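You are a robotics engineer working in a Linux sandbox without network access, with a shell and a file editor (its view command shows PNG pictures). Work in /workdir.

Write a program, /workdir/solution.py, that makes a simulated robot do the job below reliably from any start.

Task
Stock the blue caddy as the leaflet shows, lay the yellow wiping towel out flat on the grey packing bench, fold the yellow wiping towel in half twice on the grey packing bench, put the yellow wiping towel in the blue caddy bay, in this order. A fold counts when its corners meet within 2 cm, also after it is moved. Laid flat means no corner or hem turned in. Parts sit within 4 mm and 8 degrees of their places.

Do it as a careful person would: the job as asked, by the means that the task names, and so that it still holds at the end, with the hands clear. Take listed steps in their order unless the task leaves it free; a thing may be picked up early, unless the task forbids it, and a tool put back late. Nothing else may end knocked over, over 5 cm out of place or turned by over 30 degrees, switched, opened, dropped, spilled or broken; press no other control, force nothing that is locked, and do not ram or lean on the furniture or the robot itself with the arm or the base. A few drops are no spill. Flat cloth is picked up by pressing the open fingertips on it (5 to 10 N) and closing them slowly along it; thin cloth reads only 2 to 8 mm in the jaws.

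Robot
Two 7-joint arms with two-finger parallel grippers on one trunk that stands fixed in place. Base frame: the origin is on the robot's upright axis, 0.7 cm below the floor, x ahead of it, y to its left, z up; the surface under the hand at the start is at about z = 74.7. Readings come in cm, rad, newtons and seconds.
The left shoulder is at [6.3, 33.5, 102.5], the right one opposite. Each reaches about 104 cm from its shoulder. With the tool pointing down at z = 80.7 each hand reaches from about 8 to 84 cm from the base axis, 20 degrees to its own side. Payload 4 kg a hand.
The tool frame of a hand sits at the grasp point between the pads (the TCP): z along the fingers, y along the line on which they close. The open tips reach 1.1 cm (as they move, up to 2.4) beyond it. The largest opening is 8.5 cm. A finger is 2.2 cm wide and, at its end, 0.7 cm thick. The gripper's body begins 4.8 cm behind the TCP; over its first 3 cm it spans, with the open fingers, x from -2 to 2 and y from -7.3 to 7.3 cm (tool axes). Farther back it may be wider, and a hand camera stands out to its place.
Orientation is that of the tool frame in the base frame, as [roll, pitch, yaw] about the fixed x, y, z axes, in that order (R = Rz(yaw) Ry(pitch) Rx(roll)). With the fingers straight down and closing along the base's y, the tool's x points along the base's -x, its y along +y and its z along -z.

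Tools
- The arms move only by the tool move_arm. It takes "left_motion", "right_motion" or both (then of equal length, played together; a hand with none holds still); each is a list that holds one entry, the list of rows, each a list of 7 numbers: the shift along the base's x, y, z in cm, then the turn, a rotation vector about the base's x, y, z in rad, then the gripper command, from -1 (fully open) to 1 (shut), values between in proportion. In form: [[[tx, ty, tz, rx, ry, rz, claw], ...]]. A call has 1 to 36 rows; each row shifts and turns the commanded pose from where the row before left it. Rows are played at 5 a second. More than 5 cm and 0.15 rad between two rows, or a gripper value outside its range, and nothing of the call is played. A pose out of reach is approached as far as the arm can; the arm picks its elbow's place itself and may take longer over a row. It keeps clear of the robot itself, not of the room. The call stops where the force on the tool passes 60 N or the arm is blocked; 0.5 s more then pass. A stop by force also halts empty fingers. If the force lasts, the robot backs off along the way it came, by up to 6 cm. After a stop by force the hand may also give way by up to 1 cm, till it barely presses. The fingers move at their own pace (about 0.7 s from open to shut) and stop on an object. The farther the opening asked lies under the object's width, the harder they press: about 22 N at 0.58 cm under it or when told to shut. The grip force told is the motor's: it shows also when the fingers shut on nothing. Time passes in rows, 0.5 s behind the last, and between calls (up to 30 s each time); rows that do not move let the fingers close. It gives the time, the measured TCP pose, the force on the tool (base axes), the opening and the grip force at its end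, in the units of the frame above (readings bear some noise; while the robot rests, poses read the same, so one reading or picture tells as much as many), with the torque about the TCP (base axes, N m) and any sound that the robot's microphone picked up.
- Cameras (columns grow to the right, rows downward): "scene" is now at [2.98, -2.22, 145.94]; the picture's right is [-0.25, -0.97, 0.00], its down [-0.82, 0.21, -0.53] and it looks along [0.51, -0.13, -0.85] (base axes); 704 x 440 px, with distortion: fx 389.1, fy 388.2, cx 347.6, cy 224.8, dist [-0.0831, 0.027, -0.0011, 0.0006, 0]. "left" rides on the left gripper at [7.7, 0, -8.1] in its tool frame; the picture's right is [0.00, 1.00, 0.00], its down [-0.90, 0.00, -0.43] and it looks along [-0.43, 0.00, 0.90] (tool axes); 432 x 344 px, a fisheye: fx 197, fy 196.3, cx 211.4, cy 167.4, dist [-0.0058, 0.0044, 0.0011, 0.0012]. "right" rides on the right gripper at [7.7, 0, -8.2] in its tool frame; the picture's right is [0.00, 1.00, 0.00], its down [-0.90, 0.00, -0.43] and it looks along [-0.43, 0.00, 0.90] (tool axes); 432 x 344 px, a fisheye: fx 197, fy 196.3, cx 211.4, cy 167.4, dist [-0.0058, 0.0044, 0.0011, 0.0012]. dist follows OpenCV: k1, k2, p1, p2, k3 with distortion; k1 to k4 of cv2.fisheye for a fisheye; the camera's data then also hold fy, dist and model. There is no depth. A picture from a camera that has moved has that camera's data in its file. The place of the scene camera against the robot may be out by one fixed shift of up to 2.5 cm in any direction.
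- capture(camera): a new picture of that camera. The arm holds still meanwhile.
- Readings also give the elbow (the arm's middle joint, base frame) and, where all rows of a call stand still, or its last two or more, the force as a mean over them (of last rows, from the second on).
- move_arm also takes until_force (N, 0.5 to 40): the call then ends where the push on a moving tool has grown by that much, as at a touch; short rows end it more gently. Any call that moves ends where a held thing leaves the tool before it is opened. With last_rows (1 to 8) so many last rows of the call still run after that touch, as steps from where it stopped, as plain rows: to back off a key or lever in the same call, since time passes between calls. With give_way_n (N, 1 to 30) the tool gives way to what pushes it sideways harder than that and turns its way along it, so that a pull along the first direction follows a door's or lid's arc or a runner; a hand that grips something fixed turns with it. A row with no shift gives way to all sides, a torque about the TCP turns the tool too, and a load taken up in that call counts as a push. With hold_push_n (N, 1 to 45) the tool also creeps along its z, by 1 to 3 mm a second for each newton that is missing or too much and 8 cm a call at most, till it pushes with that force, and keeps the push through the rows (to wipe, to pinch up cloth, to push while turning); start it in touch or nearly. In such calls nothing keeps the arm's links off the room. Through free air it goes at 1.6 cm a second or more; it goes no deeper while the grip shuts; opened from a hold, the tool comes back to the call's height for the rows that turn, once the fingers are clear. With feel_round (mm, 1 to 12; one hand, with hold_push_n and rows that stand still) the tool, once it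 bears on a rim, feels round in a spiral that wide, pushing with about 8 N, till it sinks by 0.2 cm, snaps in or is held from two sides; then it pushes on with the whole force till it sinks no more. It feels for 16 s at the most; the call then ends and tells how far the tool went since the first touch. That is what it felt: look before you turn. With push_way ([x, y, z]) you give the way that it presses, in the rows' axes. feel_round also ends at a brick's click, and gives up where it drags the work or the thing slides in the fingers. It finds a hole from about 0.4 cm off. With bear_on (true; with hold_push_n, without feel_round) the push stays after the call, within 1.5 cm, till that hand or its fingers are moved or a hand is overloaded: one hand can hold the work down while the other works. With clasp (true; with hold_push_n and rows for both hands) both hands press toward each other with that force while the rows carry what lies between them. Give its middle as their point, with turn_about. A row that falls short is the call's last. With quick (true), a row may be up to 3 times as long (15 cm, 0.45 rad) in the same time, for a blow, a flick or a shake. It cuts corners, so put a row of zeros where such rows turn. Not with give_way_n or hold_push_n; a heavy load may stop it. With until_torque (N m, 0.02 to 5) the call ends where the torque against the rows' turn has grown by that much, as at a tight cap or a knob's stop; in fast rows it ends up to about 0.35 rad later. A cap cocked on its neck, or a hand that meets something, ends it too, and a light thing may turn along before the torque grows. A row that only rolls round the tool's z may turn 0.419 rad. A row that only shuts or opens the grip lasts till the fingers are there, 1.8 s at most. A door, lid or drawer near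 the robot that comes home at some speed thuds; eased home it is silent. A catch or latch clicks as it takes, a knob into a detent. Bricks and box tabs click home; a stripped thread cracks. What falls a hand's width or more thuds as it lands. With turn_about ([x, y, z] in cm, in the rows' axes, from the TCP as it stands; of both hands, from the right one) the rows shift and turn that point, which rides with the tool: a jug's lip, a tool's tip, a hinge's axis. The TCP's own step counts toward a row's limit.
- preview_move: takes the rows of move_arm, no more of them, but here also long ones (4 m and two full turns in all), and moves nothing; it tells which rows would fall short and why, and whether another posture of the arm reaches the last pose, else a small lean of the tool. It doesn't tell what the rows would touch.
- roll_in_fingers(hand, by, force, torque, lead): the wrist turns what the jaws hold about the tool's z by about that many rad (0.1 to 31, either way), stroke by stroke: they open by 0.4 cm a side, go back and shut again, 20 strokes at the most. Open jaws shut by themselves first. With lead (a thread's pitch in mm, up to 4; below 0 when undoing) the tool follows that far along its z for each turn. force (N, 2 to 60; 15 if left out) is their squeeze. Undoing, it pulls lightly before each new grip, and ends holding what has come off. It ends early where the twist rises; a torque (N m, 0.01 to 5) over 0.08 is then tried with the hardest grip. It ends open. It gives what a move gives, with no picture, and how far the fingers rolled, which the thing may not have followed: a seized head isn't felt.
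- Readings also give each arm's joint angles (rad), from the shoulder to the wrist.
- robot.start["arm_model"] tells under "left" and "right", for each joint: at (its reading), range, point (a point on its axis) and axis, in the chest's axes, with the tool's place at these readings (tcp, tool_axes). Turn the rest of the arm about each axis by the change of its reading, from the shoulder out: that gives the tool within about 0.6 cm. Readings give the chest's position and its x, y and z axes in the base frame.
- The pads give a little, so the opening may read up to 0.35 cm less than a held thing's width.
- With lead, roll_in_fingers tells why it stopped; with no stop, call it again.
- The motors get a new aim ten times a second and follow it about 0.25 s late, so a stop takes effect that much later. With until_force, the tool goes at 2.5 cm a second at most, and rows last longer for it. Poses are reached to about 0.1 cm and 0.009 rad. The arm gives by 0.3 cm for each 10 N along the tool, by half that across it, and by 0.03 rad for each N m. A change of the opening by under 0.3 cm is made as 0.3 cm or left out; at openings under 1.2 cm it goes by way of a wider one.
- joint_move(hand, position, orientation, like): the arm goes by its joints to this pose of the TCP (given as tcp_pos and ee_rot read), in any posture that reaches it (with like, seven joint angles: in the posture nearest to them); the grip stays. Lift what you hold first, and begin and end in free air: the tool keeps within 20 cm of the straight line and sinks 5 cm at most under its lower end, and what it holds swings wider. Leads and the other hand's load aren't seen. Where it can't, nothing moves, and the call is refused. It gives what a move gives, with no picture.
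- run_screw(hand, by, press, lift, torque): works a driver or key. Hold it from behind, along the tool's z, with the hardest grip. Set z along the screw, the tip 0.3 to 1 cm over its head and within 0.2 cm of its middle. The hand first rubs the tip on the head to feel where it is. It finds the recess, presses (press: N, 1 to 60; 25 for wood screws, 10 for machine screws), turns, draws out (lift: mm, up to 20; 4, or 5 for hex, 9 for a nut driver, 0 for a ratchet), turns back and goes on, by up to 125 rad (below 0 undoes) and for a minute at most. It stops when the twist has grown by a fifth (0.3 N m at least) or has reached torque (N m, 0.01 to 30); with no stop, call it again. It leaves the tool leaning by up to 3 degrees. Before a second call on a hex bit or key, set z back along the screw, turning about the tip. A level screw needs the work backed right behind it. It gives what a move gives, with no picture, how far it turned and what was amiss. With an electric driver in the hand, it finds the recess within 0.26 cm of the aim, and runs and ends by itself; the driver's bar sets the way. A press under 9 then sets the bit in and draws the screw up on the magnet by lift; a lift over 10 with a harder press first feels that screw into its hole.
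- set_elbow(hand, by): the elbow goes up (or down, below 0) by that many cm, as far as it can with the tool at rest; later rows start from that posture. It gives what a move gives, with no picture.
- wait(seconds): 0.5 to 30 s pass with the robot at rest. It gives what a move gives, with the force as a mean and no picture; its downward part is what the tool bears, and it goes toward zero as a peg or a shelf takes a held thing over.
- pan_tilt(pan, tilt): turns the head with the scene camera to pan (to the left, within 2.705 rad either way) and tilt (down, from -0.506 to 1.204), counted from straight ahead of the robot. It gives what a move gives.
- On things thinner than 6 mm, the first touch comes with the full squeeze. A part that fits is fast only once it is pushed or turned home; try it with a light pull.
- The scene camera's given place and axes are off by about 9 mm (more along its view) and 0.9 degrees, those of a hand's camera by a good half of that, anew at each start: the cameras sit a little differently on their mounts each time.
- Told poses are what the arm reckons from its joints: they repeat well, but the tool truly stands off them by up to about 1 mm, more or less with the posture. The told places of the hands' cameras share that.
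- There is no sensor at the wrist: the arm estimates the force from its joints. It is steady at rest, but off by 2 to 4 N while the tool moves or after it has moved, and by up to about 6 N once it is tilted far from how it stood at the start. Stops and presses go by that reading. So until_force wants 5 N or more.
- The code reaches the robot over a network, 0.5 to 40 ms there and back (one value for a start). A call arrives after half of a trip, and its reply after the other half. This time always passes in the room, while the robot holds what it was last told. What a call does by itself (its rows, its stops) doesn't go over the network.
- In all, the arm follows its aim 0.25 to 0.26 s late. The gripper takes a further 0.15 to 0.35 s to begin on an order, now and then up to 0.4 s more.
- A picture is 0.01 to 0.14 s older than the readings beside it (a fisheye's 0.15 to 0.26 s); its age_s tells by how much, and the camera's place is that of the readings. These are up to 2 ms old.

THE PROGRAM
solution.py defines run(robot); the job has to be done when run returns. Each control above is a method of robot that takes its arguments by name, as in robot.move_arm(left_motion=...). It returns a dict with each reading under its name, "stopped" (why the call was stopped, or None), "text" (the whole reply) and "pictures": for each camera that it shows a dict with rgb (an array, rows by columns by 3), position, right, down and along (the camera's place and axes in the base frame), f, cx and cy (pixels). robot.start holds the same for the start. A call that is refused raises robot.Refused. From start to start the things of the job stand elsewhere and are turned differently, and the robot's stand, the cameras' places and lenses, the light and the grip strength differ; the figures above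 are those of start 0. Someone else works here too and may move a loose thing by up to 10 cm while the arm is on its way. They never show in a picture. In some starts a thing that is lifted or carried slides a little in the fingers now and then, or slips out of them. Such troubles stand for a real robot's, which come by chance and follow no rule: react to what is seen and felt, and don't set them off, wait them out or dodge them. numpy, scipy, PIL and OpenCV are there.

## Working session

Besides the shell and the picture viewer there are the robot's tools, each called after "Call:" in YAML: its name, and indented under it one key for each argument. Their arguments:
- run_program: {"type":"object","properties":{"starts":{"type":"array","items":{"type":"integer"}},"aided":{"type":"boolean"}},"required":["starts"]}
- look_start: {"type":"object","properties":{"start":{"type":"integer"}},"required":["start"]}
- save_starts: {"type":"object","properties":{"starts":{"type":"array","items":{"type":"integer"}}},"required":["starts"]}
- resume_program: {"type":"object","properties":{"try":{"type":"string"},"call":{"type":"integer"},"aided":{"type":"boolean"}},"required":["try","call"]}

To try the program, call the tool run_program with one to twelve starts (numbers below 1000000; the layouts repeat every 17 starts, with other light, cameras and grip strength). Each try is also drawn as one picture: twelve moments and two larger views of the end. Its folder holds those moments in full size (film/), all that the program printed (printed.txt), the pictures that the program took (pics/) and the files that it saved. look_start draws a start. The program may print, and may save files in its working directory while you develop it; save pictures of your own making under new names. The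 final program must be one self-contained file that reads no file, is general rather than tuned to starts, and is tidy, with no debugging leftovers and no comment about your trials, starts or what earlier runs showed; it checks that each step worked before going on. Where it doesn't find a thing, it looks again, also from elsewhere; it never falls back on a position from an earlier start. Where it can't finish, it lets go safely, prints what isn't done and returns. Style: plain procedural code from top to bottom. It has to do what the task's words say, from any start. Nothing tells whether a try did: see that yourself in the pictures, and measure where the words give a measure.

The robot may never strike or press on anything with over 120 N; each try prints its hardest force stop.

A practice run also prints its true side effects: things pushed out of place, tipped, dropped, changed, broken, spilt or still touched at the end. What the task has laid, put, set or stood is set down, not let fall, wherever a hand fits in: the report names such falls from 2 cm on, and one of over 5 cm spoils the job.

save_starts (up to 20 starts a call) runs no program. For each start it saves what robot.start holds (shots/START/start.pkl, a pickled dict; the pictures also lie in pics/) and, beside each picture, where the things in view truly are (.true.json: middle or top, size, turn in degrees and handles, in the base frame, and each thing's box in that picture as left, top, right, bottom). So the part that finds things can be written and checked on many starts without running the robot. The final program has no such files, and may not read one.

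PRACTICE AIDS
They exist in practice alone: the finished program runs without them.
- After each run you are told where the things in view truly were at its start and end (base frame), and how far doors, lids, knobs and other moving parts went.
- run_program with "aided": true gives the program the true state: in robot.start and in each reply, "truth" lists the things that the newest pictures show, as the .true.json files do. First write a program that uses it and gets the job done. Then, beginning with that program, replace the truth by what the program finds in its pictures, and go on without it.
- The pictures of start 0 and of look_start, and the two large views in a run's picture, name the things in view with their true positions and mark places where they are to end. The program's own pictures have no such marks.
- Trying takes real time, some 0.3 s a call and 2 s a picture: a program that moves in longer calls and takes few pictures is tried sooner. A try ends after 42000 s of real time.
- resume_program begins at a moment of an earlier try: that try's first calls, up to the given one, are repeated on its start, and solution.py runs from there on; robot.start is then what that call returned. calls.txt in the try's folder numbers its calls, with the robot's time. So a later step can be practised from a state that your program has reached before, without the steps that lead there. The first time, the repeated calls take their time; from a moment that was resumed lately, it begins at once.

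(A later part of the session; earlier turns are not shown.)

```bash
cd /workdir && cat src/p6_stock.py
```

```text
# -------------------------------------------------- planning a part's carry
# A place is a part's foot and axis.  A hold is the same in tool axes, and the
# part's width between the jaws.

# For each part: the height above its foot that the fingertips keep clear of, and its width above that.
GRIPS = {
    "hydrometer": (10.6, 3.6), "water bottle": (8.0, 4.8), "grease tub": (3.6, 4.4), "soda bottle": (6.0, 3.9),
    "minus adapter": (3.2, 1.7), "plus adapter": (3.2, 1.7), "fuse tube": (4.2, 2.6), "brush": (5.6, 2.7),
}
CAP_GRIPS = {"water bottle": (11.7, 2.4), "soda bottle": (9.7, 2.4)}
GRIP_GAP, RELEASE_GAP, ARRIVAL = 1.6, 1.0, 5.0
MAP_CORNER, MAP_CELL = np.array([-28.0, -22.0, 0.0]), 0.5


def stands(place):
    return place[1][2] > 0.95


def side_hold(name, lean, aside=0.0, height=None, by_cap=False):
    """A hold by the sides, at a height or else near the top."""
    lowest, width = CAP_GRIPS[name] if by_cap else GRIPS[name]
    (z, r, _, _), R = part_shape(name), tool_down(0, lean)
    if height is None:
        height = lowest + PAD * (abs(R[0, 2]) + abs(R[2, 2]))
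    else:
        width = 2 * np.interp(height + vec(-1.5, 0, 1.5), z[1:-1], r[1:-1]).max()
    return vec(0, 0, tip_reach(width) - PAD) - vec(aside, 0, height) @ R, UP @ R, width


def possible_holds(name):
    """Holds on a part, each with a small penalty.  One that has fallen over may be taken anywhere, also by its ends."""
    height = part_height(name)
    if stands(S["parts"][name]):
        holds = [(0.004 * abs(lean - 8) + 2 * by_cap, side_hold(name, lean, by_cap=by_cap))
                 for lean, by_cap in itertools.product(range(-48, 73, 8), {False, name in CAP_GRIPS})]
    else:
        holds = [(0.4 * abs(aside) + 0.1 * (at == PAD), side_hold(name, lean, aside, at)) for lean, aside, at in
                 itertools.product(range(-180, 180, 10), (0.0, 0.4, -0.4, 0.8, -0.8), (None, height / 2, PAD))]
        holds += [(0.3 - 0.2 * depth, (vec(0, -sign * height / 2, tip_reach(height) - depth), vec(0, sign, 0), height))
                  for sign, depth in itertools.product((1, -1), (0.2, 0.6, 1.1)) if height + GRIP_GAP < WIDEST]
    return [(penalty, hold) for penalty, hold in holds
            if part_distance(hand_cloud(hold[2] + GRIP_GAP), name, *hold[:2]).min() > 0.3]


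def holding_pose(hold, place, like, lift=0.0):
    """The tool pose, turned much like an orientation, at which a held part is at or above a place."""
    R = shortest_turn(like @ hold[1], place[1]) @ like
    return place[0] - R @ hold[0] + lift * UP, R


def roomy_poses(name, hold, place, gap):
    """Poses from above in which the hand, opened by gap, has room round a part, each with a merit up to 1."""
    outer, inner = shortest_turn(UP, place[1]), shortest_turn(hold[1], UP)
    ways = [outer @ yawed(heading(place[1]) + spin) @ inner for spin in np.arange(24) * np.pi / 12]
    poses = [holding_pose(hold, place, R) for R in ways if R[2, 2] < -0.25 and abs(R[2, 1]) < 0.4]
    cloud = hand_cloud(hold[2] + gap)
    room = room_distance(np.reshape([p + cloud @ R.T for p, R in poses], (-1, len(cloud), 3)), name)
    merits = np.min(room / np.clip(1.0 - 0.15 * cloud[:, 2], 0.7, 2.0), 1)
    return [(min(merit, 1.0) - 0.5 * abs(R[2, 1]), (p, R)) for merit, (p, R) in zip(merits, poses) if merit > 0.3]


def skylines(name):
    """Two maps of the bench: the heights that clear everything but a part narrowly, and well.

    The crumpled towel is taken to be anywhere on the caddy's right.
    """
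    space = MAP_CORNER + grid(*[np.arange(0, size, MAP_CELL) for size in (74, 58, CLEAR_HEIGHT)])
    ground = np.where(space[..., 1] < S["caddy"][1] - CADDY_HALF[1] - 2, 7.0, CADDY_FLOOR)
    near = np.minimum(room_distance(space, name), space[..., 2] - ground) < vec(0.6, 1.3)[:, None, None, None]
    return np.max(space[..., 2] * near, -1) + MAP_CELL / 2 + 99 * near[..., -1]


def carry_path(name, hold, grip, release, maps):
    """Tool poses from above the grip to above the release, on a low way round what stands between; or None."""
    z, r = part_shape(name)[:2]
    skin = np.vstack([np.c_[np.interp(h, z[1:-1], r[1:-1]) * circle(8), [h] * 8] for h in np.linspace(-0.7, z[-1], 7)])
    cloud = np.vstack([hold[0] + skin @ shortest_turn(UP, hold[1]).T, hand_cloud(hold[2])])
    first, last = [(p * [1, 1, 0], R) for p, R in (grip, release)]
    best, detours = (np.inf, None), [0 * UP] + [(8, 16)[k % 2] * flat_way(22.5 * k) for k in range(16)]
    for out, back in itertools.product(detours, repeat=2):
        corners = first, (first[0] + out, first[1]), (last[0] + back, last[1]), last
        way = [first] + [step for a, b in zip(corners, corners[1:]) if a[1] is not b[1] or length(a[0] - b[0]) > 0
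                         for step in between(a, b, 1.8)]
        points, inner = np.array([p + cloud @ R.T for p, R in way]), np.zeros((len(way), 1), int)
        inner[2:-2] = 1
        cells = np.clip(np.rint((points - MAP_CORNER)[..., :2] / MAP_CELL).astype(int), 0, np.add(maps.shape[1:], -1))
        needed = np.max(maps[inner, cells[..., 0], cells[..., 1]] - points[..., 2], 1)
        heights = maximum_filter1d(np.r_[grip[0][2] + 2, needed[1:-1], release[0][2] + ARRIVAL], 3)
        part = points[:, :len(skin)]
        by_edge = (part[..., 0].min(1) < S["front"] + 3) | (part[..., 1].max(1) > S["wall"] - 5)
        risk = np.sum((heights + part[..., 2].min(1)) ** 2 + 15 + 150 * by_edge)
        if risk < best[0] and heights.max() < 40:
            best = risk, [(p + height * UP, R) for (p, R), height in zip(way, heights)]
    return best[1]


def above(p, R):
    return vec(p[0], p[1], CLEAR_HEIGHT), R


def plan_transfer(name, ends):
    """How to take a part, which may be held already, to the first of some places that will do.

    Returns the hold, that place, and the tool poses from above the grip to above the release.
    """
    held, maps = S["hold"] is not None, skylines(name)
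    starts = [(0.0, S["hold"], [(1.0, pose("left"))])] if held else [
        (penalty, hold, roomy_poses(name, hold, S["parts"][name], GRIP_GAP)) for penalty, hold in possible_holds(name)]
    for end in ends:
        choices, chances = [], {}
        for penalty, hold, grips in starts:
            releases = roomy_poses(name, hold, end, RELEASE_GAP) if grips else []
            for (a, grip), (b, release) in itertools.product(grips, releases):
                turning = 0.06 * angle_between(grip[1], release[1]) + 0.03 * angle_between(grip[1], tool_down(150))
                choices.append((penalty + turning - min(a, b) - 0.4 * (a + b), hold, grip, release))
        for _, hold, grip, release in sorted(choices, key=lambda choice: choice[0]):
            keys = [(k, *R.round(2).flat) for k, (_, R) in enumerate((grip, release))]
            for key, stop in zip(keys, (grip, release)):
                if held and stop is grip:
                    chances.setdefault(key, 30)
                elif key not in chances and chances.get(keys[0], 1) > 0:
                    chances[key] = 3 if best_posture("left", [above(*stop), stop])[1] > 1 else 0
            if all(chances.get(key, 0) > 0 for key in keys):
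                carry = carry_path(name, hold, grip, release, maps) or []
                poses = [above(*grip), grip] + carry + [release, above(*release)]
                if carry and (path_ease("left", joint_angles("left"), poses[2:]) > 0 if held
                              else best_posture("left", poses)[1] > 0.5):
                    return hold, end, poses
                chances.update({key: chances[key] - 1 for key in keys})
    raise NoWay(f"the {name} cannot be reached or has no room round it")


def free_places(name):
    """Places with room for a part, in the caddy's bay and on the bench behind it: first standing, then lying."""
    spots = on_caddy([(-4, -2, CADDY_FLOOR), (-8, -2, CADDY_FLOOR), (-4, 3, CADDY_FLOOR), (26, -6, 0)])
    spots = spots[room_distance(spots + 7 * UP, name) > 6]
    axis, radius = yawed(S["caddy"][2]) @ vec(0, -1, 0), part_shape(name)[1].max()
    return ([(spot, UP) for spot in spots]
            + [(spot + radius * UP - (part_height(name) / 2 + 3) * axis, axis) for spot in spots[:2]])


# ------------------------------------------------------- stocking the caddy

def settle(p, R):
    """Go to a pose that is near, exactly."""
    for _ in range(3):
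        glide({"left": [(p, R)]}, step=1.5, rest=1)
        if length(pose("left")[0] - p) < 0.06:
            break


def slid_pose(name, views, tilts):
    """The foot and axis with which the held part matches the views best, if it slid along the pads."""
    (p, R), (foot, axis, _) = pose("left"), S["hold"]
    foot, axis, grip_height = p + R @ foot, R @ axis, (PAD * UP - foot) @ axis
    slides = grid(np.arange(-0.8, 0.85, 0.1), np.arange(-2.0, 1.05, 0.1), tilts).reshape(-1, 3)
    across = np.cross(R[:, 1], axis)
    axes = np.cos(slides[:, 2:]) * axis + np.sin(slides[:, 2:]) * across
    feet = foot + slides[:, :1] * across + (slides[:, 1:2] + grip_height) * axis - grip_height * axes
    edge, colour, _ = pose_scores(name, feet, axes, views)
    best = np.argmax(edge * (colour + 1) / (1 + 0.15 * length(slides * [4, 1, 8])))
    return feet[best], axes[best]


def check_hold(name, tilts=(0.0,)):
    """Look whether the held part has slid in the fingers and the caddy has moved; returns whether either has.

    Tilts can only be told against a plain ground, as the rim of a hole looks like a part's foot.
    """
    views, caddy_was, (p, R) = [look("left"), look("scene")], S["caddy"], pose("left")
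    S["parts"][name] = foot, axis = slid_pose(name, views, tilts)
    slid = length((foot - p - R @ S["hold"][0]) * [1, 1, 0.5]) > 0.25
    if slid:
        S["hold"] = (foot - p) @ R, axis @ R, S["hold"][2]
    refit_caddy(views[:1]) or refit_caddy(views)
    del S["parts"][name]
    return slid or length(S["caddy"] - caddy_was) > 0.5


def check_neighbours(name, views):
    """Make sure that a part and the loose ones round it have not been moved; each of those is doubted only once."""
    for other, (foot, _) in S["parts"].items():
        if other == name or other not in S["stocked"] + S["doubted"] and length(foot - S["parts"][name][0]) < 16:
            if is_gone(other, views):
                S["doubted"].append(other)
                raise Trouble(f"the {other} is not where it was")


def descend(name, goal):
    if glide({"left": [goal]}, step=0.5, rest=1, until_force=10):
        raise Trouble(f"the hand met something on its way to the {name}")


def pick_up(name, hold, poses):
    """Grip a part after two fresh looks at it, and note how it lies in the fingers."""
    width, R = hold[2], poses[1][1]
    travel("left", poses)
    views = [look("left")]
    check_neighbours(name, views)
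    clear = part_height(name) - GRIPS[name][0] + 1.0 if stands(S["parts"][name]) else 5.0
    hover = holding_pose(hold, S["parts"][name], R, clear)
    if room_distance(hover[0] + hand_cloud(WIDEST) @ R.T, name).min() < 0.8:
        set_jaws(["left"], width + GRIP_GAP)
    descend(name, hover)
    views.append(look("left"))
    foot, axis, score, _ = refind(name, views)
    if score < FOUND / 2 or is_gone(name, views[1:]) or length(foot - S["parts"][name][0]) > 1.0:
        raise Trouble(f"the {name} is not where it was")
    S["parts"][name] = place = foot, (UP if axis[2] > 0.999 else axis)
    glide({"left": [(*holding_pose(hold, place, R, clear), width + GRIP_GAP)]}, rest=2)
    descend(name, holding_pose(hold, place, R))
    settle(*holding_pose(hold, place, R))
    set_jaws(["left"], width + 0.5, 0.0)
    if abs(opening("left") - width) > 0.6:
        raise Trouble(f"the fingers did not get the {name}")
    (p, R), along_jaws = pose("left"), [False, True, False]
    S["hold"] = (np.where(along_jaws, hold[0], (place[0] - p) @ R), unit(np.where(along_jaws, hold[1], place[1] @ R)),
                 width)
    del S["parts"][name]
    shift_hand("left", 2 * UP, step=0.7)


def insert(name, R):
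    """Lower the held part into its hole, feeling for the hole if the part lands on its rim."""
    hover, tries = INSERT_TOP - CADDY_FLOOR + 0.7, 0
    offsets = [radius * yawed(heading(R[:, 1]) + np.pi / 2 + 2 * np.pi * k / count)[:, 0]
               for radius, count in ((0.0, 1), (0.18, 6), (0.36, 8)) for k in range(count)]
    for count in range(len(offsets)):
        place = seat(name) + offsets[tries], UP
        settle(*holding_pose(S["hold"], place, R, hover))
        p, R = holding_pose(S["hold"], place, R)
        glide({"left": [(p - 0.8 * UP, R)]}, step=0.25, until_force=6)
        if pose("left")[0][2] < p[2] + 0.9:
            return
        shift_hand("left", UP * max(p[2] + hover - pose("left")[0][2], 0.7))
        tries = 0 if count % 3 == 0 and check_hold(name) else tries + 1
    raise Trouble(f"the {name} does not go into its hole")


def let_go():
    """Open the left hand just enough, take it up and open it fully."""
    S["hold"] = None
    with contextlib.suppress(Trouble):
        set_jaws(["left"], min(opening("left") + RELEASE_GAP, WIDEST))
    with contextlib.suppress(Trouble):
        shift_hand("left", 3 * UP, step=1.0)
    with contextlib.suppress(Trouble):
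        rise("left")
    set_jaws(["left"], WIDEST)


def transfer(name, ends):
    """Take a part to the first of some places that the hand can bring it to."""
    hold, end, poses = plan_transfer(name, ends)
    (p, R), into_hole = poses[-2], over_insert(end[0])
    if S["hold"] is None:
        pick_up(name, hold, poses)
    glide({"left": poses[2:-2]}, step=2.0, rest=1)
    lift = pose("left")[0][2] - p[2]
    if into_hole and lift > ARRIVAL + 1:
        check_hold(name)
        end = seat(name), UP
    if lift > ARRIVAL + 1:
        glide({"left": [holding_pose(S["hold"], end, R, height) for height in (lift, ARRIVAL)]}, step=2.0, rest=1)
    if into_hole:
        check_hold(name)
        insert(name, R)
        end = seat(name), UP
    else:
        if stands(end):
            check_hold(name, np.arange(-0.36, 0.37, 0.04))
        glide({"left": [holding_pose(S["hold"], end, R, height) for height in (ARRIVAL, 2.0)]}, step=2.0)
        glide({"left": [holding_pose(S["hold"], end, R, -1.0)]}, step=0.25, until_force=6)
    S["parts"][name] = end
    let_go()


def is_seated(name):
    """Whether a fresh look shows a part at the bottom of its hole."""
    if length(S["parts"][name][0] - seat(name)) > 1.0:
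        return False
    views = [look("left"), look("scene")]
    refit_caddy(views)
    foot, axis, score, _ = fit_part(name, seat(name), UP, views, shift=vec(0.1, 0.1, 0.5), tilt=0.02)
    return score > GONE and abs(foot[2] - CADDY_FLOOR) < 0.6 and axis[2] > 0.99


def free_left_hand(name):
    """After trouble: set whatever is still held down in a free place, or else where it is, and take the hand up."""
    with contextlib.suppress(Trouble):
        if S["hold"] is not None:
            set_jaws(["left"], 0.0, 0.0, 0.0, 0.0)  # fingers that have lost a part may still be closing
    with contextlib.suppress(Trouble):
        if S["hold"] is not None and opening("left") > EMPTY:
            transfer(name, free_places(name))
    with contextlib.suppress(Trouble):
        if S["hold"] is not None and opening("left") > EMPTY:
            shift_hand("left", -UP * pose("left")[0][2], step=0.4, until_force=6)
    let_go()


def stock_part(name):
    """Bring a part into its hole.  One that lies, or cannot be gripped as needed, is first stood in a free place."""
    dead_ends = 0
    for _ in range(10):
        try:
            if name not in S["parts"]:
                raise NoWay(f"the {name} is not to be seen")
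            if not is_seated(name):
                transfer(name, [(seat(name), UP)] * int(stands(S["parts"][name])) + free_places(name))
                if not is_seated(name):
                    if name in S["fallen"] and stands(S["parts"][name]):
                        survey()
                    continue
            S["stocked"].append(name)
            return
        except Trouble as trouble:
            print(f"{name}: {trouble}; looking again")
            if isinstance(trouble, Slip):
                S["fallen"].add(name)
            free_left_hand(name)
            dead_ends += isinstance(trouble, NoWay)
            if dead_ends == 3:
                raise
            survey([name])
    raise Trouble(f"the {name} could not be brought into its hole")


def fetch(name):
    """Stand a part in the bay with the right hand, which takes it by its top with the arm stretched out."""
    place = S["parts"][name]
    way = unit(place[0] + part_height(name) * UP - shoulder("right"))
    lean = -np.degrees(np.arccos(-way[2]))
    hold, R = side_hold(name, lean, by_cap=name in CAP_GRIPS), tool_down(np.degrees(heading(way)) + 180, lean)
    spots = on_caddy([(-2, 6, CADDY_FLOOR), (-7, -5, CADDY_FLOOR), (-12, 6, CADDY_FLOOR)])
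    end = spots[np.argmax(room_distance(spots + 7 * UP, name).clip(max=4))], UP
    p, width = holding_pose(hold, place, R)[0], hold[2] + GRIP_GAP
    way_in = [(p - 9 * way + 9 * UP, R), (p - 9 * way, R), (p - 4 * way, R), (p, R)]
    drawn_back = p - max(length(p - shoulder("right")) - FARTHEST, 0) * way, R  # a stretched arm cannot lift
    way_out = carry_path(name, hold, drawn_back, holding_pose(hold, end, R, -2.0), skylines(name))
    room = [room_distance(at + hand_cloud(width) @ R.T, name).min() for at, _ in way_in]
    room += list(room_distance(place[0] + 3 * UP + np.linspace(p, drawn_back[0], 4) - p, name) - GRIPS[name][1] / 2)
    if not way_out or min(room) < 0.3:
        raise NoWay(f"the {name} has no room round it")
    make_way()
    travel("right", way_in[:2])
    check_neighbours(name, [look("right")])
    glide({"right": [(*step, width) for step in way_in[1:3]]}, step=2.0, rest=1)
    check_neighbours(name, [look("right")])
    with contextlib.suppress(Trouble):
        glide({"right": [(p, R)]}, step=0.5, rest=2, tries=0)
    if length(pose("right")[0] - p) > PAD - 0.1:
        raise NoWay(f"the {name} is out of reach")
    set_jaws(["right"], 0.0, 0.0)
    short = pose("right")[0] - p
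    for step, poses in ((0.5, [drawn_back, way_out[0]]), (2.0, way_out[1:] + [holding_pose(hold, end, R, 2.0)])):
        glide({"right": [(at + short, R) for at, _ in poses]}, step, rest=1)
        if opening("right") < EMPTY:
            raise Slip("the fingers are empty")
    S["parts"][name] = end


def free_right_hand():
    """Set down what the right hand holds, where it is, and take the hand away."""
    if S["jaws"]["right"] == 0 and opening("right") > EMPTY:
        shift_hand("right", -UP * pose("right")[0][2], step=0.25, until_force=6)
    with contextlib.suppress(Trouble):
        set_jaws(["right"], min(opening("right") + GRIP_GAP, WIDEST))
    with contextlib.suppress(Trouble):
        shift_hand("right", -3 * pose("right")[1][:, 2], step=1.0)
    with contextlib.suppress(Trouble):
        rise("right")
    set_jaws(["right"], WIDEST)
    park("right")


def fetch_far_parts():
    """Bring parts that are too far for the left hand nearer, before stocked ones are in the right arm's way."""
    for _ in range(5):
        far = [name for name, place in S["parts"].items()
               if stands(place) and length(place[0] - shoulder("left")) > FARTHEST]
        if not far:
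            return
        name = min(far, key=lambda name: length(S["parts"][name][0] - shoulder("right")))
        try:
            fetch(name)
            free_right_hand()
        except Trouble as trouble:
            print(f"{name}: {trouble}; looking again")
            free_right_hand()
            survey([name])
```

```bash
cd /workdir && cat src/p8c_fold.py src/p9_run.py src/p7_towel.py
```

```text
# -------------------------------------------------------- folding the towel

# Strokes that smooth the folded towel: the gap between its corners that calls for each, and where
# it begins, as a share of the way from the crease to the corners.
BENCH_STROKES = (2.2, 0.5), (1.85, 0.32), (1.85, 0.13), (1.85, 0.5)
BAY_STROKES = (1.4, 0.13), (1.4, 0.32), (1.8, 0.13), (1.8, 0.32), (1.85, 0.5)


def crease_tracks(ends, end, side, tip):
    """Tracks that lift the towel by the left and right end of a crease and lay it down doubled, open to the left.

    On the way it turns to the left (side 1) or right (-1).  Pinching a little askew sets the upper
    half forward by half of what it gains as the inner one in the next fold.
    """
    start, yaw, end_yaw = np.mean(ends, 0), np.degrees(heading(ends[0] - ends[1])) - 90, 90 * side
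    yaw, drop, tracks = end_yaw + (yaw - end_yaw + 180) % 360 - 180, 14.0, {}
    for hand, sign in zip(HANDS, (1, -1)):
        offset = vec(0, sign * (length(ends[0] - ends[1]) / 2 - 1.6), 0)
        lay = laying(end + facing(end_yaw) @ offset, facing(end_yaw), 90, drop, 5, 1.4)
        lift = (yaw, 10, 0), (yaw, 0, drop + 5), ((yaw + end_yaw) / 2, 0, drop + 6)
        tracks[hand] = [(start + facing(turned) @ offset + height * UP, facing(turned + askew))
                        for turned, askew, height in lift]
        tracks[hand] += [(lay[0][0] + 2 * UP, lay[0][1])]
        tracks[hand] += [(point, axes @ turn([0, -side * tip * share, 0]))
                         for (point, axes), share in zip(lay, (0, 0, 0.3, 0.9, 1))]
    return tracks


def fold_first(outline):
    """Fold the flat towel so that it lies lengthwise before the robot."""
    corners, options = four_corners(outline), []
    middles = (corners + np.roll(corners, 1, 0)) / 2
    for k, side, tip in itertools.product(range(4), (1, -1), (0.6, 0.3, 0.0)):
        ends = middles[[k, k - 2]]
        ahead = np.cross(unit(ends[0] - ends[1]), UP)
        turning = abs(wrapped(side * np.pi / 2 - heading(ahead)))
        if turning < 2.4 and ahead[0] > -0.7:
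            tracks = crease_tracks(ends + 0.2 * side * ahead, S["site"] - [0, 7, 0], side, tip)
            options.append((turning - 0.1 * side - tip, tracks))
    tracks = pinch([tracks for _, tracks in sorted(options, key=lambda option: option[0])], AT_MIDDLE)
    carry(tracks, 1, 5, step=1.6, rest=5)
    carry(tracks, 5, step=1.3)
    release(HANDS)


def fold_second(outline):
    """Lay the near end of the doubled towel on its far end, and wipe down the hem that this turns back."""
    near_left, near_right, far_right, far_left = named_corners(outline)
    axes, tracks = yawed(heading(far_left + far_right - near_left - near_right)), {}
    for hand, near, far, inset in (("left", near_left, far_left, -2.3), ("right", near_right, far_right, 2.3)):
        start, end = near + axes @ vec(6.0, inset, 0), far + axes @ vec(-5.7, inset, 0)
        tracks[hand] = [(start + share * (end - start) + height * UP, axes)
                        for share, height in ((0, 0), (0.12, 5), (0.45, 9.5), (0.75, 7), (1, 2.5), (1.35, 2.5))]
    carry(pinch([tracks], AT_END), 1, -1, step=1.3)
    wipe({hand: track[-2] for hand, track in tracks.items()},
         [(0, 2.5, 2), (-1, 2.7, 4)] + [(-3.5, 3.2, 7)] * 4 + [(4.5, 3.0, 7)])


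def stow(outline):
    """Draw the folded towel by its last crease over the caddy's rim; hung up, its layers would shift.

    The jaws are tipped so that the outer finger gets at all layers.  The towel then follows the hand
    like a trailer, turning about a place near its other end.
    """
    left, right = named_corners(outline)[:2]
    axes, trailer = yawed(heading(right - left) + np.pi / 2), 12.0
    point = (left + right) / 2 + 3.4 * axes[:, 0]
    pivot, lined_up = point + trailer * axes[:, 0], on_caddy([BAY_MIDDLE, -CADDY_HALF[1] - 21, 0])
    first, last = heading(axes[:, 0]), S["caddy"][2] - np.pi / 2
    towing = heading(pivot - lined_up + 3 * axes[:, 0])
    track = [(point + FOLDED_HEIGHT * UP, axes @ turn([0, -0.22, 0]))]
    for about, yaws in ((pivot, (first, towing)), (lined_up, np.linspace(towing, last, 5))):
        track += [(about - trailer * yawed(yaw)[:, 0] + 2.2 * UP, yawed(yaw)) for yaw in yaws]
    over_rim = (-16, 6.5, 0.6), (-11, 7, 0.7), (-5, 6.5, 0.8), (1, 4.5, 1), (7.2, 2.8, 1), (6.8, 2.6, 0)
    tracks = [track + [(on_caddy([BAY_MIDDLE, y, z]), yawed(last) @ turn([0, tip * share, 0]))
                       for y, z, share in over_rim] for tip in (0.6, 0.3, 0.0)]
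    hand = hand_for(tracks, AT_END)
    carry(pinch([{hand: track} for track in tracks], AT_END), 1, step=1.4)
    release([hand], 3.4)


def is_folded(outline, times, slack=2.0):
    """Whether an outline is that of the towel folded in half once, lengthwise, or twice."""
    corners = named_corners(outline)
    sides, due = length(corners - np.roll(corners, 1, 0)), TOWEL / vec(times, 2, times, 2)
    return np.abs(sides - due).max() < slack and abs(area(outline) / due[0] / due[1] - 0.98) < 0.055 * slack


def in_bay(outline):
    x, y, _ = own_axes(outline, S["caddy"]).T
    return max(x.max() - INSERT_FRONT, -x.min() - CADDY_HALF[0], np.abs(y).max() - CADDY_HALF[1]) < 0.3


def neaten(outline, degrees, strokes):
    """Stroke rucks out of the folded towel's top layer; returns its outline and the gap between its corners.

    In the bay the lowest layer stays put, so an outline that creeps onward hides that layer's corner.
    """
    (gap, lag), lowest = corner_gap(outline, degrees), named_corners(outline, degrees)[3] - 0.6 * flat_way(degrees)
    for limit, share in strokes:
        if gap > limit and lag > 0.7 * gap:
            near, _, right, corner = named_corners(outline, degrees)
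            across = unit(right - corner)
            try:
                smooth_out(near + share * (corner - near) + 3.6 * across, corner + 2 * across)
            except Trouble:
                put_down_towel()
            outline = see_towel(outline.mean(0))
            gap, lag = corner_gap(outline, degrees)
            overhang = (named_corners(outline, degrees)[3] - lowest) @ flat_way(degrees)
            if in_bay(outline) and overhang > 1.6:
                return outline, max(gap, overhang)
    return outline, gap


def attempt(step, outline, fits):
    """Do a step with the towel; after trouble it is tried again while the towel's outline still fits it."""
    for _ in range(4):
        try:
            step(outline)
            break
        except Trouble as trouble:
            print(f"towel: {trouble}; looking again")
            put_down_towel()
            outline = see_towel(outline.mean(0))
            if not fits(outline):
                break
    park("right")


def fold_and_stow(outline, strict):
    """Fold the flat towel and put it in the bay; returns what is amiss, if anything, and where its corners are."""
    attempt(fold_first, outline, is_flat)
    outline = see_towel(S["site"] + 0.6 * UP)
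    if not is_folded(outline, 1):
        return "its first fold is not even", outline, 0
    attempt(fold_second, outline, lambda seen: is_folded(seen, 1))
    outline, gap = see_towel(S["site"] + [TOWEL / 4, 0, FOLDED_HEIGHT]), np.inf
    if is_folded(outline, 2):
        outline, gap = neaten(outline, 0, BENCH_STROKES)
    if gap > (GREATEST_GAP if strict else TOWEL):
        return "its second fold is not even", outline, 0
    attempt(stow, outline, lambda seen: is_folded(seen, 2) and not in_bay(seen))
    outline, gap = see_towel(on_caddy([BAY_MIDDLE, 0, CADDY_FLOOR + FOLDED_HEIGHT])), np.inf
    if in_bay(outline) and is_folded(outline, 2, slack=3.2):
        outline, gap = neaten(outline, -90, BAY_STROKES)
    if gap > GREATEST_GAP or not in_bay(outline):
        return "it does not lie evenly folded in the bay", outline, -90
    return None, outline, -90


def unfold(outline, degrees):
    """Hang the folded towel up by its top corner, far left for someone who looks toward degrees, and lay it down."""
    near, _, right, corner = named_corners(outline, degrees)
    inward = unit(near - corner) + unit(right - corner)
    starts = [by_corner(corner + depth * inward, inward, hem) for depth in (0.8, 1.8) for hem in (-1, 1)]
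    turn_over(starts + edge_places(outline, 0), AT_TOP)


def do_towel():
    """Lay the towel out, fold it and stow it, beginning anew if the result is not good."""
    for tries_left in (3, 2, 1, 0):
        amiss, outline, degrees = fold_and_stow(lay_out(), strict=tries_left > 0)
        if not amiss:
            return
        if not tries_left:
            raise Trouble(f"the towel is not in order: {amiss}")
        print(f"towel: {amiss}; beginning anew")
        attempt(lambda seen: unfold(seen, degrees), outline, lambda seen: is_folded(seen, 2))


# ------------------------------------------------------------------ the job

def begin(robot):
    S.clear()
    S.update(robot=robot, reading=robot.start, origin=vec(0, 0, NOMINAL_BENCH_HEIGHT), axes=np.eye(3),
             mount={camera: np.zeros(6) for camera in HANDS + ("scene",)}, jaws={hand: WIDEST for hand in HANDS},
             caddy=np.zeros(3), stand=None, parts={}, stocked=[], doubted=[], fallen=set(), hold=None, clouds={},
             wall=999.0, front=-999.0, back=999.0, heaps=[], laundry=np.zeros((0, 3)), pinched={},
             arms={hand: {key: np.array(value, float) for key, value in robot.start["arm_model"][hand].items()}
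                   for hand in HANDS})


def find_bearings():
    """Fix the bench frame and the cameras' mounts; this is begun anew if the caddy is moved meanwhile."""
    find_caddy()
    S["wall"] = CADDY_HALF[1] + 2 * STAND_HALF[1] + 5  # till it is measured: just beyond the stand
    for _ in range(3):
        with contextlib.suppress(Trouble):
            park("right")
            if measure_frame():
                park("left")
                if aim_head():
                    return
        rise("left")
        raise_elbows()
    raise Trouble("the caddy cannot be measured")


def run(robot):
    begin(robot)
    try:
        find_bearings()
        survey()
        fetch_far_parts()
        for name in HOLES:
            stock_part(name)
        choose_site()
        do_towel()
        print("The caddy is stocked, and the towel lies folded in its bay.")
    except Trouble as trouble:
        undone = [f"stocking the {name}" for name in HOLES if name not in S["stocked"]]
        print(f"Stopped, as {trouble}.  Not done: {', '.join(undone + ['folding and stowing the towel'])}.")
    with contextlib.suppress(Trouble):
        if S["stand"] is not None:
            put_down_towel()
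# --------------------------------------------------------- seeing the towel

TOWEL, GREATEST_GAP, FOLDED_HEIGHT = 33.6, 1.9, 1.4
CELL = 0.2


def outlines(views, colour, height):
    """Outlines (anticlockwise, points CELL apart, largest first) of what has a colour in every view that sees it."""
    corner = vec(S["front"] - 10, -85, height)
    ground = corner + grid(np.arange(0, 80, CELL), np.arange(0, 110, CELL), [0])[:, :, 0]
    agreed, seen_at_all = np.ones(ground.shape[:2], np.float32), False
    for view in views:
        pixels = project(view, ground.astype(np.float32))
        seen = in_sight(view, pixels)
        agreed = np.where(seen, np.minimum(agreed, sample(colour_map(view, colour), pixels)), agreed)
        seen_at_all = seen_at_all | seen
    mask = (cv2.GaussianBlur(agreed * seen_at_all, (0, 0), 0.8) > 0.5).astype(np.uint8)
    found = []
    for contour in sorted(cv2.findContours(mask, cv2.RETR_EXTERNAL, cv2.CHAIN_APPROX_NONE)[0], key=cv2.contourArea):
        if cv2.contourArea(contour) * CELL ** 2 > 60:
            cells = cv2.approxPolyDP(contour, 0.7, True)[:, 0, ::-1]
            points = corner + CELL * np.c_[cells, np.zeros(len(cells))][[*range(len(cells)), 0]]
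            along = np.r_[0, np.cumsum(length(np.diff(points, axis=0)))]
            found.insert(0, np.transpose([np.interp(np.arange(0, along[-1], CELL), along, c) for c in points.T]))
    return found


def area(outline):
    return cv2.contourArea(outline[:, :2].astype(np.float32))


def corner_angles(outline, span):
    """At each point of an outline, the inner angle in degrees between the points span before and after."""
    ahead, behind = (np.roll(outline, -k * round(span / CELL), 0) - outline for k in (1, -1))
    return np.degrees(heading(behind.T) - heading(ahead.T)) % 360


def corners_of(outline):
    """The outline's tips as (how unlike a flat corner, place, way inward), the best first."""
    angles = np.array([corner_angles(outline, span) for span in (1.4, 2.6, 4.0)])
    mean, reach = angles.mean(0), round(3 / CELL)
    tips = (mean < 140) & (mean <= np.min([np.roll(mean, k) for k in range(-reach, reach + 1)], 0))
    inward = unit(unit(np.roll(outline, reach, 0) - outline) + unit(np.roll(outline, -reach, 0) - outline))
    unlike = np.abs(angles - [[100], [95], [93]]).mean(0)
    return sorted([(unlike[k], outline[k] * [1, 1, 0], inward[k]) for k in np.flatnonzero(tips)], key=lambda c: c[0])


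def four_corners(outline):
    """The corners (anticlockwise) of a roughly oblong outline, from the run of its sides near each."""
    box = np.c_[cv2.boxPoints(cv2.minAreaRect(outline[:, :2].astype(np.float32))), np.zeros(4)]
    corners = []
    for k, corner in enumerate(box):
        axes = unit([box[(k + 1) % 4] - corner, box[k - 1] - corner])
        local, lines = (outline - corner) @ axes.T, []
        for along, off in (local.T, local.T[::-1]):
            near = (along > off + 1.5) & (along < 10) & (off < 4)
            lines.append(np.polyfit(along[near], off[near], 1) if near.sum() > 15 else (0, 0))
        corners.append(corner + np.linalg.solve([[-lines[0][0], 1], [1, -lines[1][0]]], np.array(lines)[:, 1]) @ axes)
    return np.array(corners)


def named_corners(outline, degrees=0):
    """The near left, near right, far right and far left corner for someone who looks toward degrees."""
    corners = four_corners(outline)
    return np.roll(corners, -np.argmin((corners + np.roll(corners, -1, 0)) @ flat_way(degrees)), 0)


def views_of(middle):
    """Pictures of a place on the bench, by the left hand from above and by the head."""
    for back, left, yaw in ((13, 2, 170), (10, 5, 155), (5, 5, 135)):
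        views = tour([(middle[0] - back, middle[1] + left, 25, yaw, -15)])
        if views:
            break
    park("left")
    return views + [look("scene")]


def see_laundry(views):
    """Note where other cloth lies on the caddy's right; returns its outlines."""
    heaps = [heap for heap in outlines(views, "blue", 0.3) if heap[:, 1].mean() < S["caddy"][1] - CADDY_HALF[1] - 12]
    S["laundry"] = np.vstack([S["laundry"]] + [heap[::2] for heap in heaps])
    return heaps


def see_towel(middle):
    """The outline of the towel, which is expected round a place and as high as that."""
    for offset in ((0, 0, 0), (0, 18, 0), (15, 0, 0)):
        views = views_of(middle + offset)
        refit_caddy(views)
        see_laundry(views)
        found = outlines(views, "towel", max(middle[2], 0.3))
        if found:
            S["towel"] = found[0]
            return found[0]
    raise Trouble("the towel is not to be seen")


def corner_view(corner, outward):
    """A close picture of a corner by the left hand, from above and a little from outside."""
    camera = corner + 3.0 * unit(outward)
    set_jaws(["left"], WIDEST)
    for aside in (0, -30, 30, -60, 60, -90, 90, -120, 120):
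        yaw = np.degrees(heading(outward)) + aside
        views = tour([(*(camera - 7.7 * flat_way(yaw))[:2], 11, yaw + 180, 0)])
        if views:
            rise("left")
            return views[0]
    return views_of(corner)[0]


def layer_corners(view, corner, axes):
    """The layers' corners that show near the folded towel's open corner, from which its hems run along two axes.

    They are the tips of its outline, and the innermost place from which two edges run like hems.
    """
    cell, hems = 0.05, []
    plane = corner + grid(*[np.arange(-3, 8, cell)] * 2) @ axes
    pixels = project(view, plane)
    hidden = ~in_sight(view, pixels)
    cloth = ((sample(colour_map(view, "towel"), pixels) > 0.5) | hidden).astype(np.uint8)
    for k, axis in enumerate(axes):
        edge = edge_strength(view, *project_edges(view, plane, axis)) * ~hidden * cv2.dilate(cloth, np.ones((7, 7)))
        edge = cv2.dilate(cv2.blur(np.moveaxis(edge, k, 0), (1, 9)), np.ones((1, 5)))
        hems.append(np.moveaxis(cv2.blur(edge, (1, 50), anchor=(0, 0)), 0, k))
    merit = np.minimum(np.minimum(*hems), 0.4) * (length(plane - corner) < 6.5) + 0.02 * plane @ axes.sum(0)
    cells = np.vstack(cv2.findContours(cloth, cv2.RETR_EXTERNAL, cv2.CHAIN_APPROX_NONE)[0] or [[[(0, 0)]]])[:, 0]
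    outline = plane[cells[:, 1], cells[:, 0]]
    tips = (corner_angles(outline, 0.5 * CELL / cell) < 135) & (length(outline - corner) < 5)
    tips &= (cells.min(1) > 0) & ~hidden[cells[:, 1], cells[:, 0]]
    return np.vstack([outline[tips], plane.reshape(-1, 3)[merit.argmax()] - 0.25 * axes.sum(0)])


def corner_gap(outline, degrees):
    """How far apart the corners of the folded towel are, and how far the top one lags toward the last crease.

    They lie far left for someone who looks toward degrees.
    """
    near, _, right, corner = named_corners(outline, degrees) + (outline[0, 2] + 0.6) * UP
    axes = unit([near - corner, right - corner])
    corners = layer_corners(corner_view(corner, -axes.sum(0)), corner, axes)
    gap = length(corners[:, None] - corners).max()
    if gap < 0.5:  # a top corner that is not made out may be curled back
        return GREATEST_GAP, GREATEST_GAP
    return gap, np.max((corners[-1] - corners) @ axes[0])


def choose_site():
    """Find room for the open towel on the bench, right of the caddy and clear of other laundry."""
    views = views_of(vec(0, -30, 0))
    refit_caddy(views)
    caddy = on_caddy(grid(np.linspace(-1, 1, 12) * CADDY_HALF[0], [-CADDY_HALF[1]], [0]).reshape(-1, 3))
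    circles = [cv2.minEnclosingCircle(heap[:, :2].astype(np.float32)) for heap in see_laundry(views)]
    S["heaps"] = [(vec(*middle, 0), radius - 1.5) for middle, radius in circles]
    others, options = S["laundry"], []
    for x in S["front"] + TOWEL / 2 + np.arange(2.5, 12):
        left = caddy[np.abs(caddy[:, 0] - x) < TOWEL / 2 + 2, 1].min()
        right = others[np.abs(others[:, 0] - x) < TOWEL / 2, 1].max(initial=left - TOWEL - 6)
        options.append((min(left - right, TOWEL + 1) - 0.1 * x, x, min((left + right) / 2, left - TOWEL / 2 - 1.0)))
    S["site"] = vec(*max(options)[1:], 0)
```

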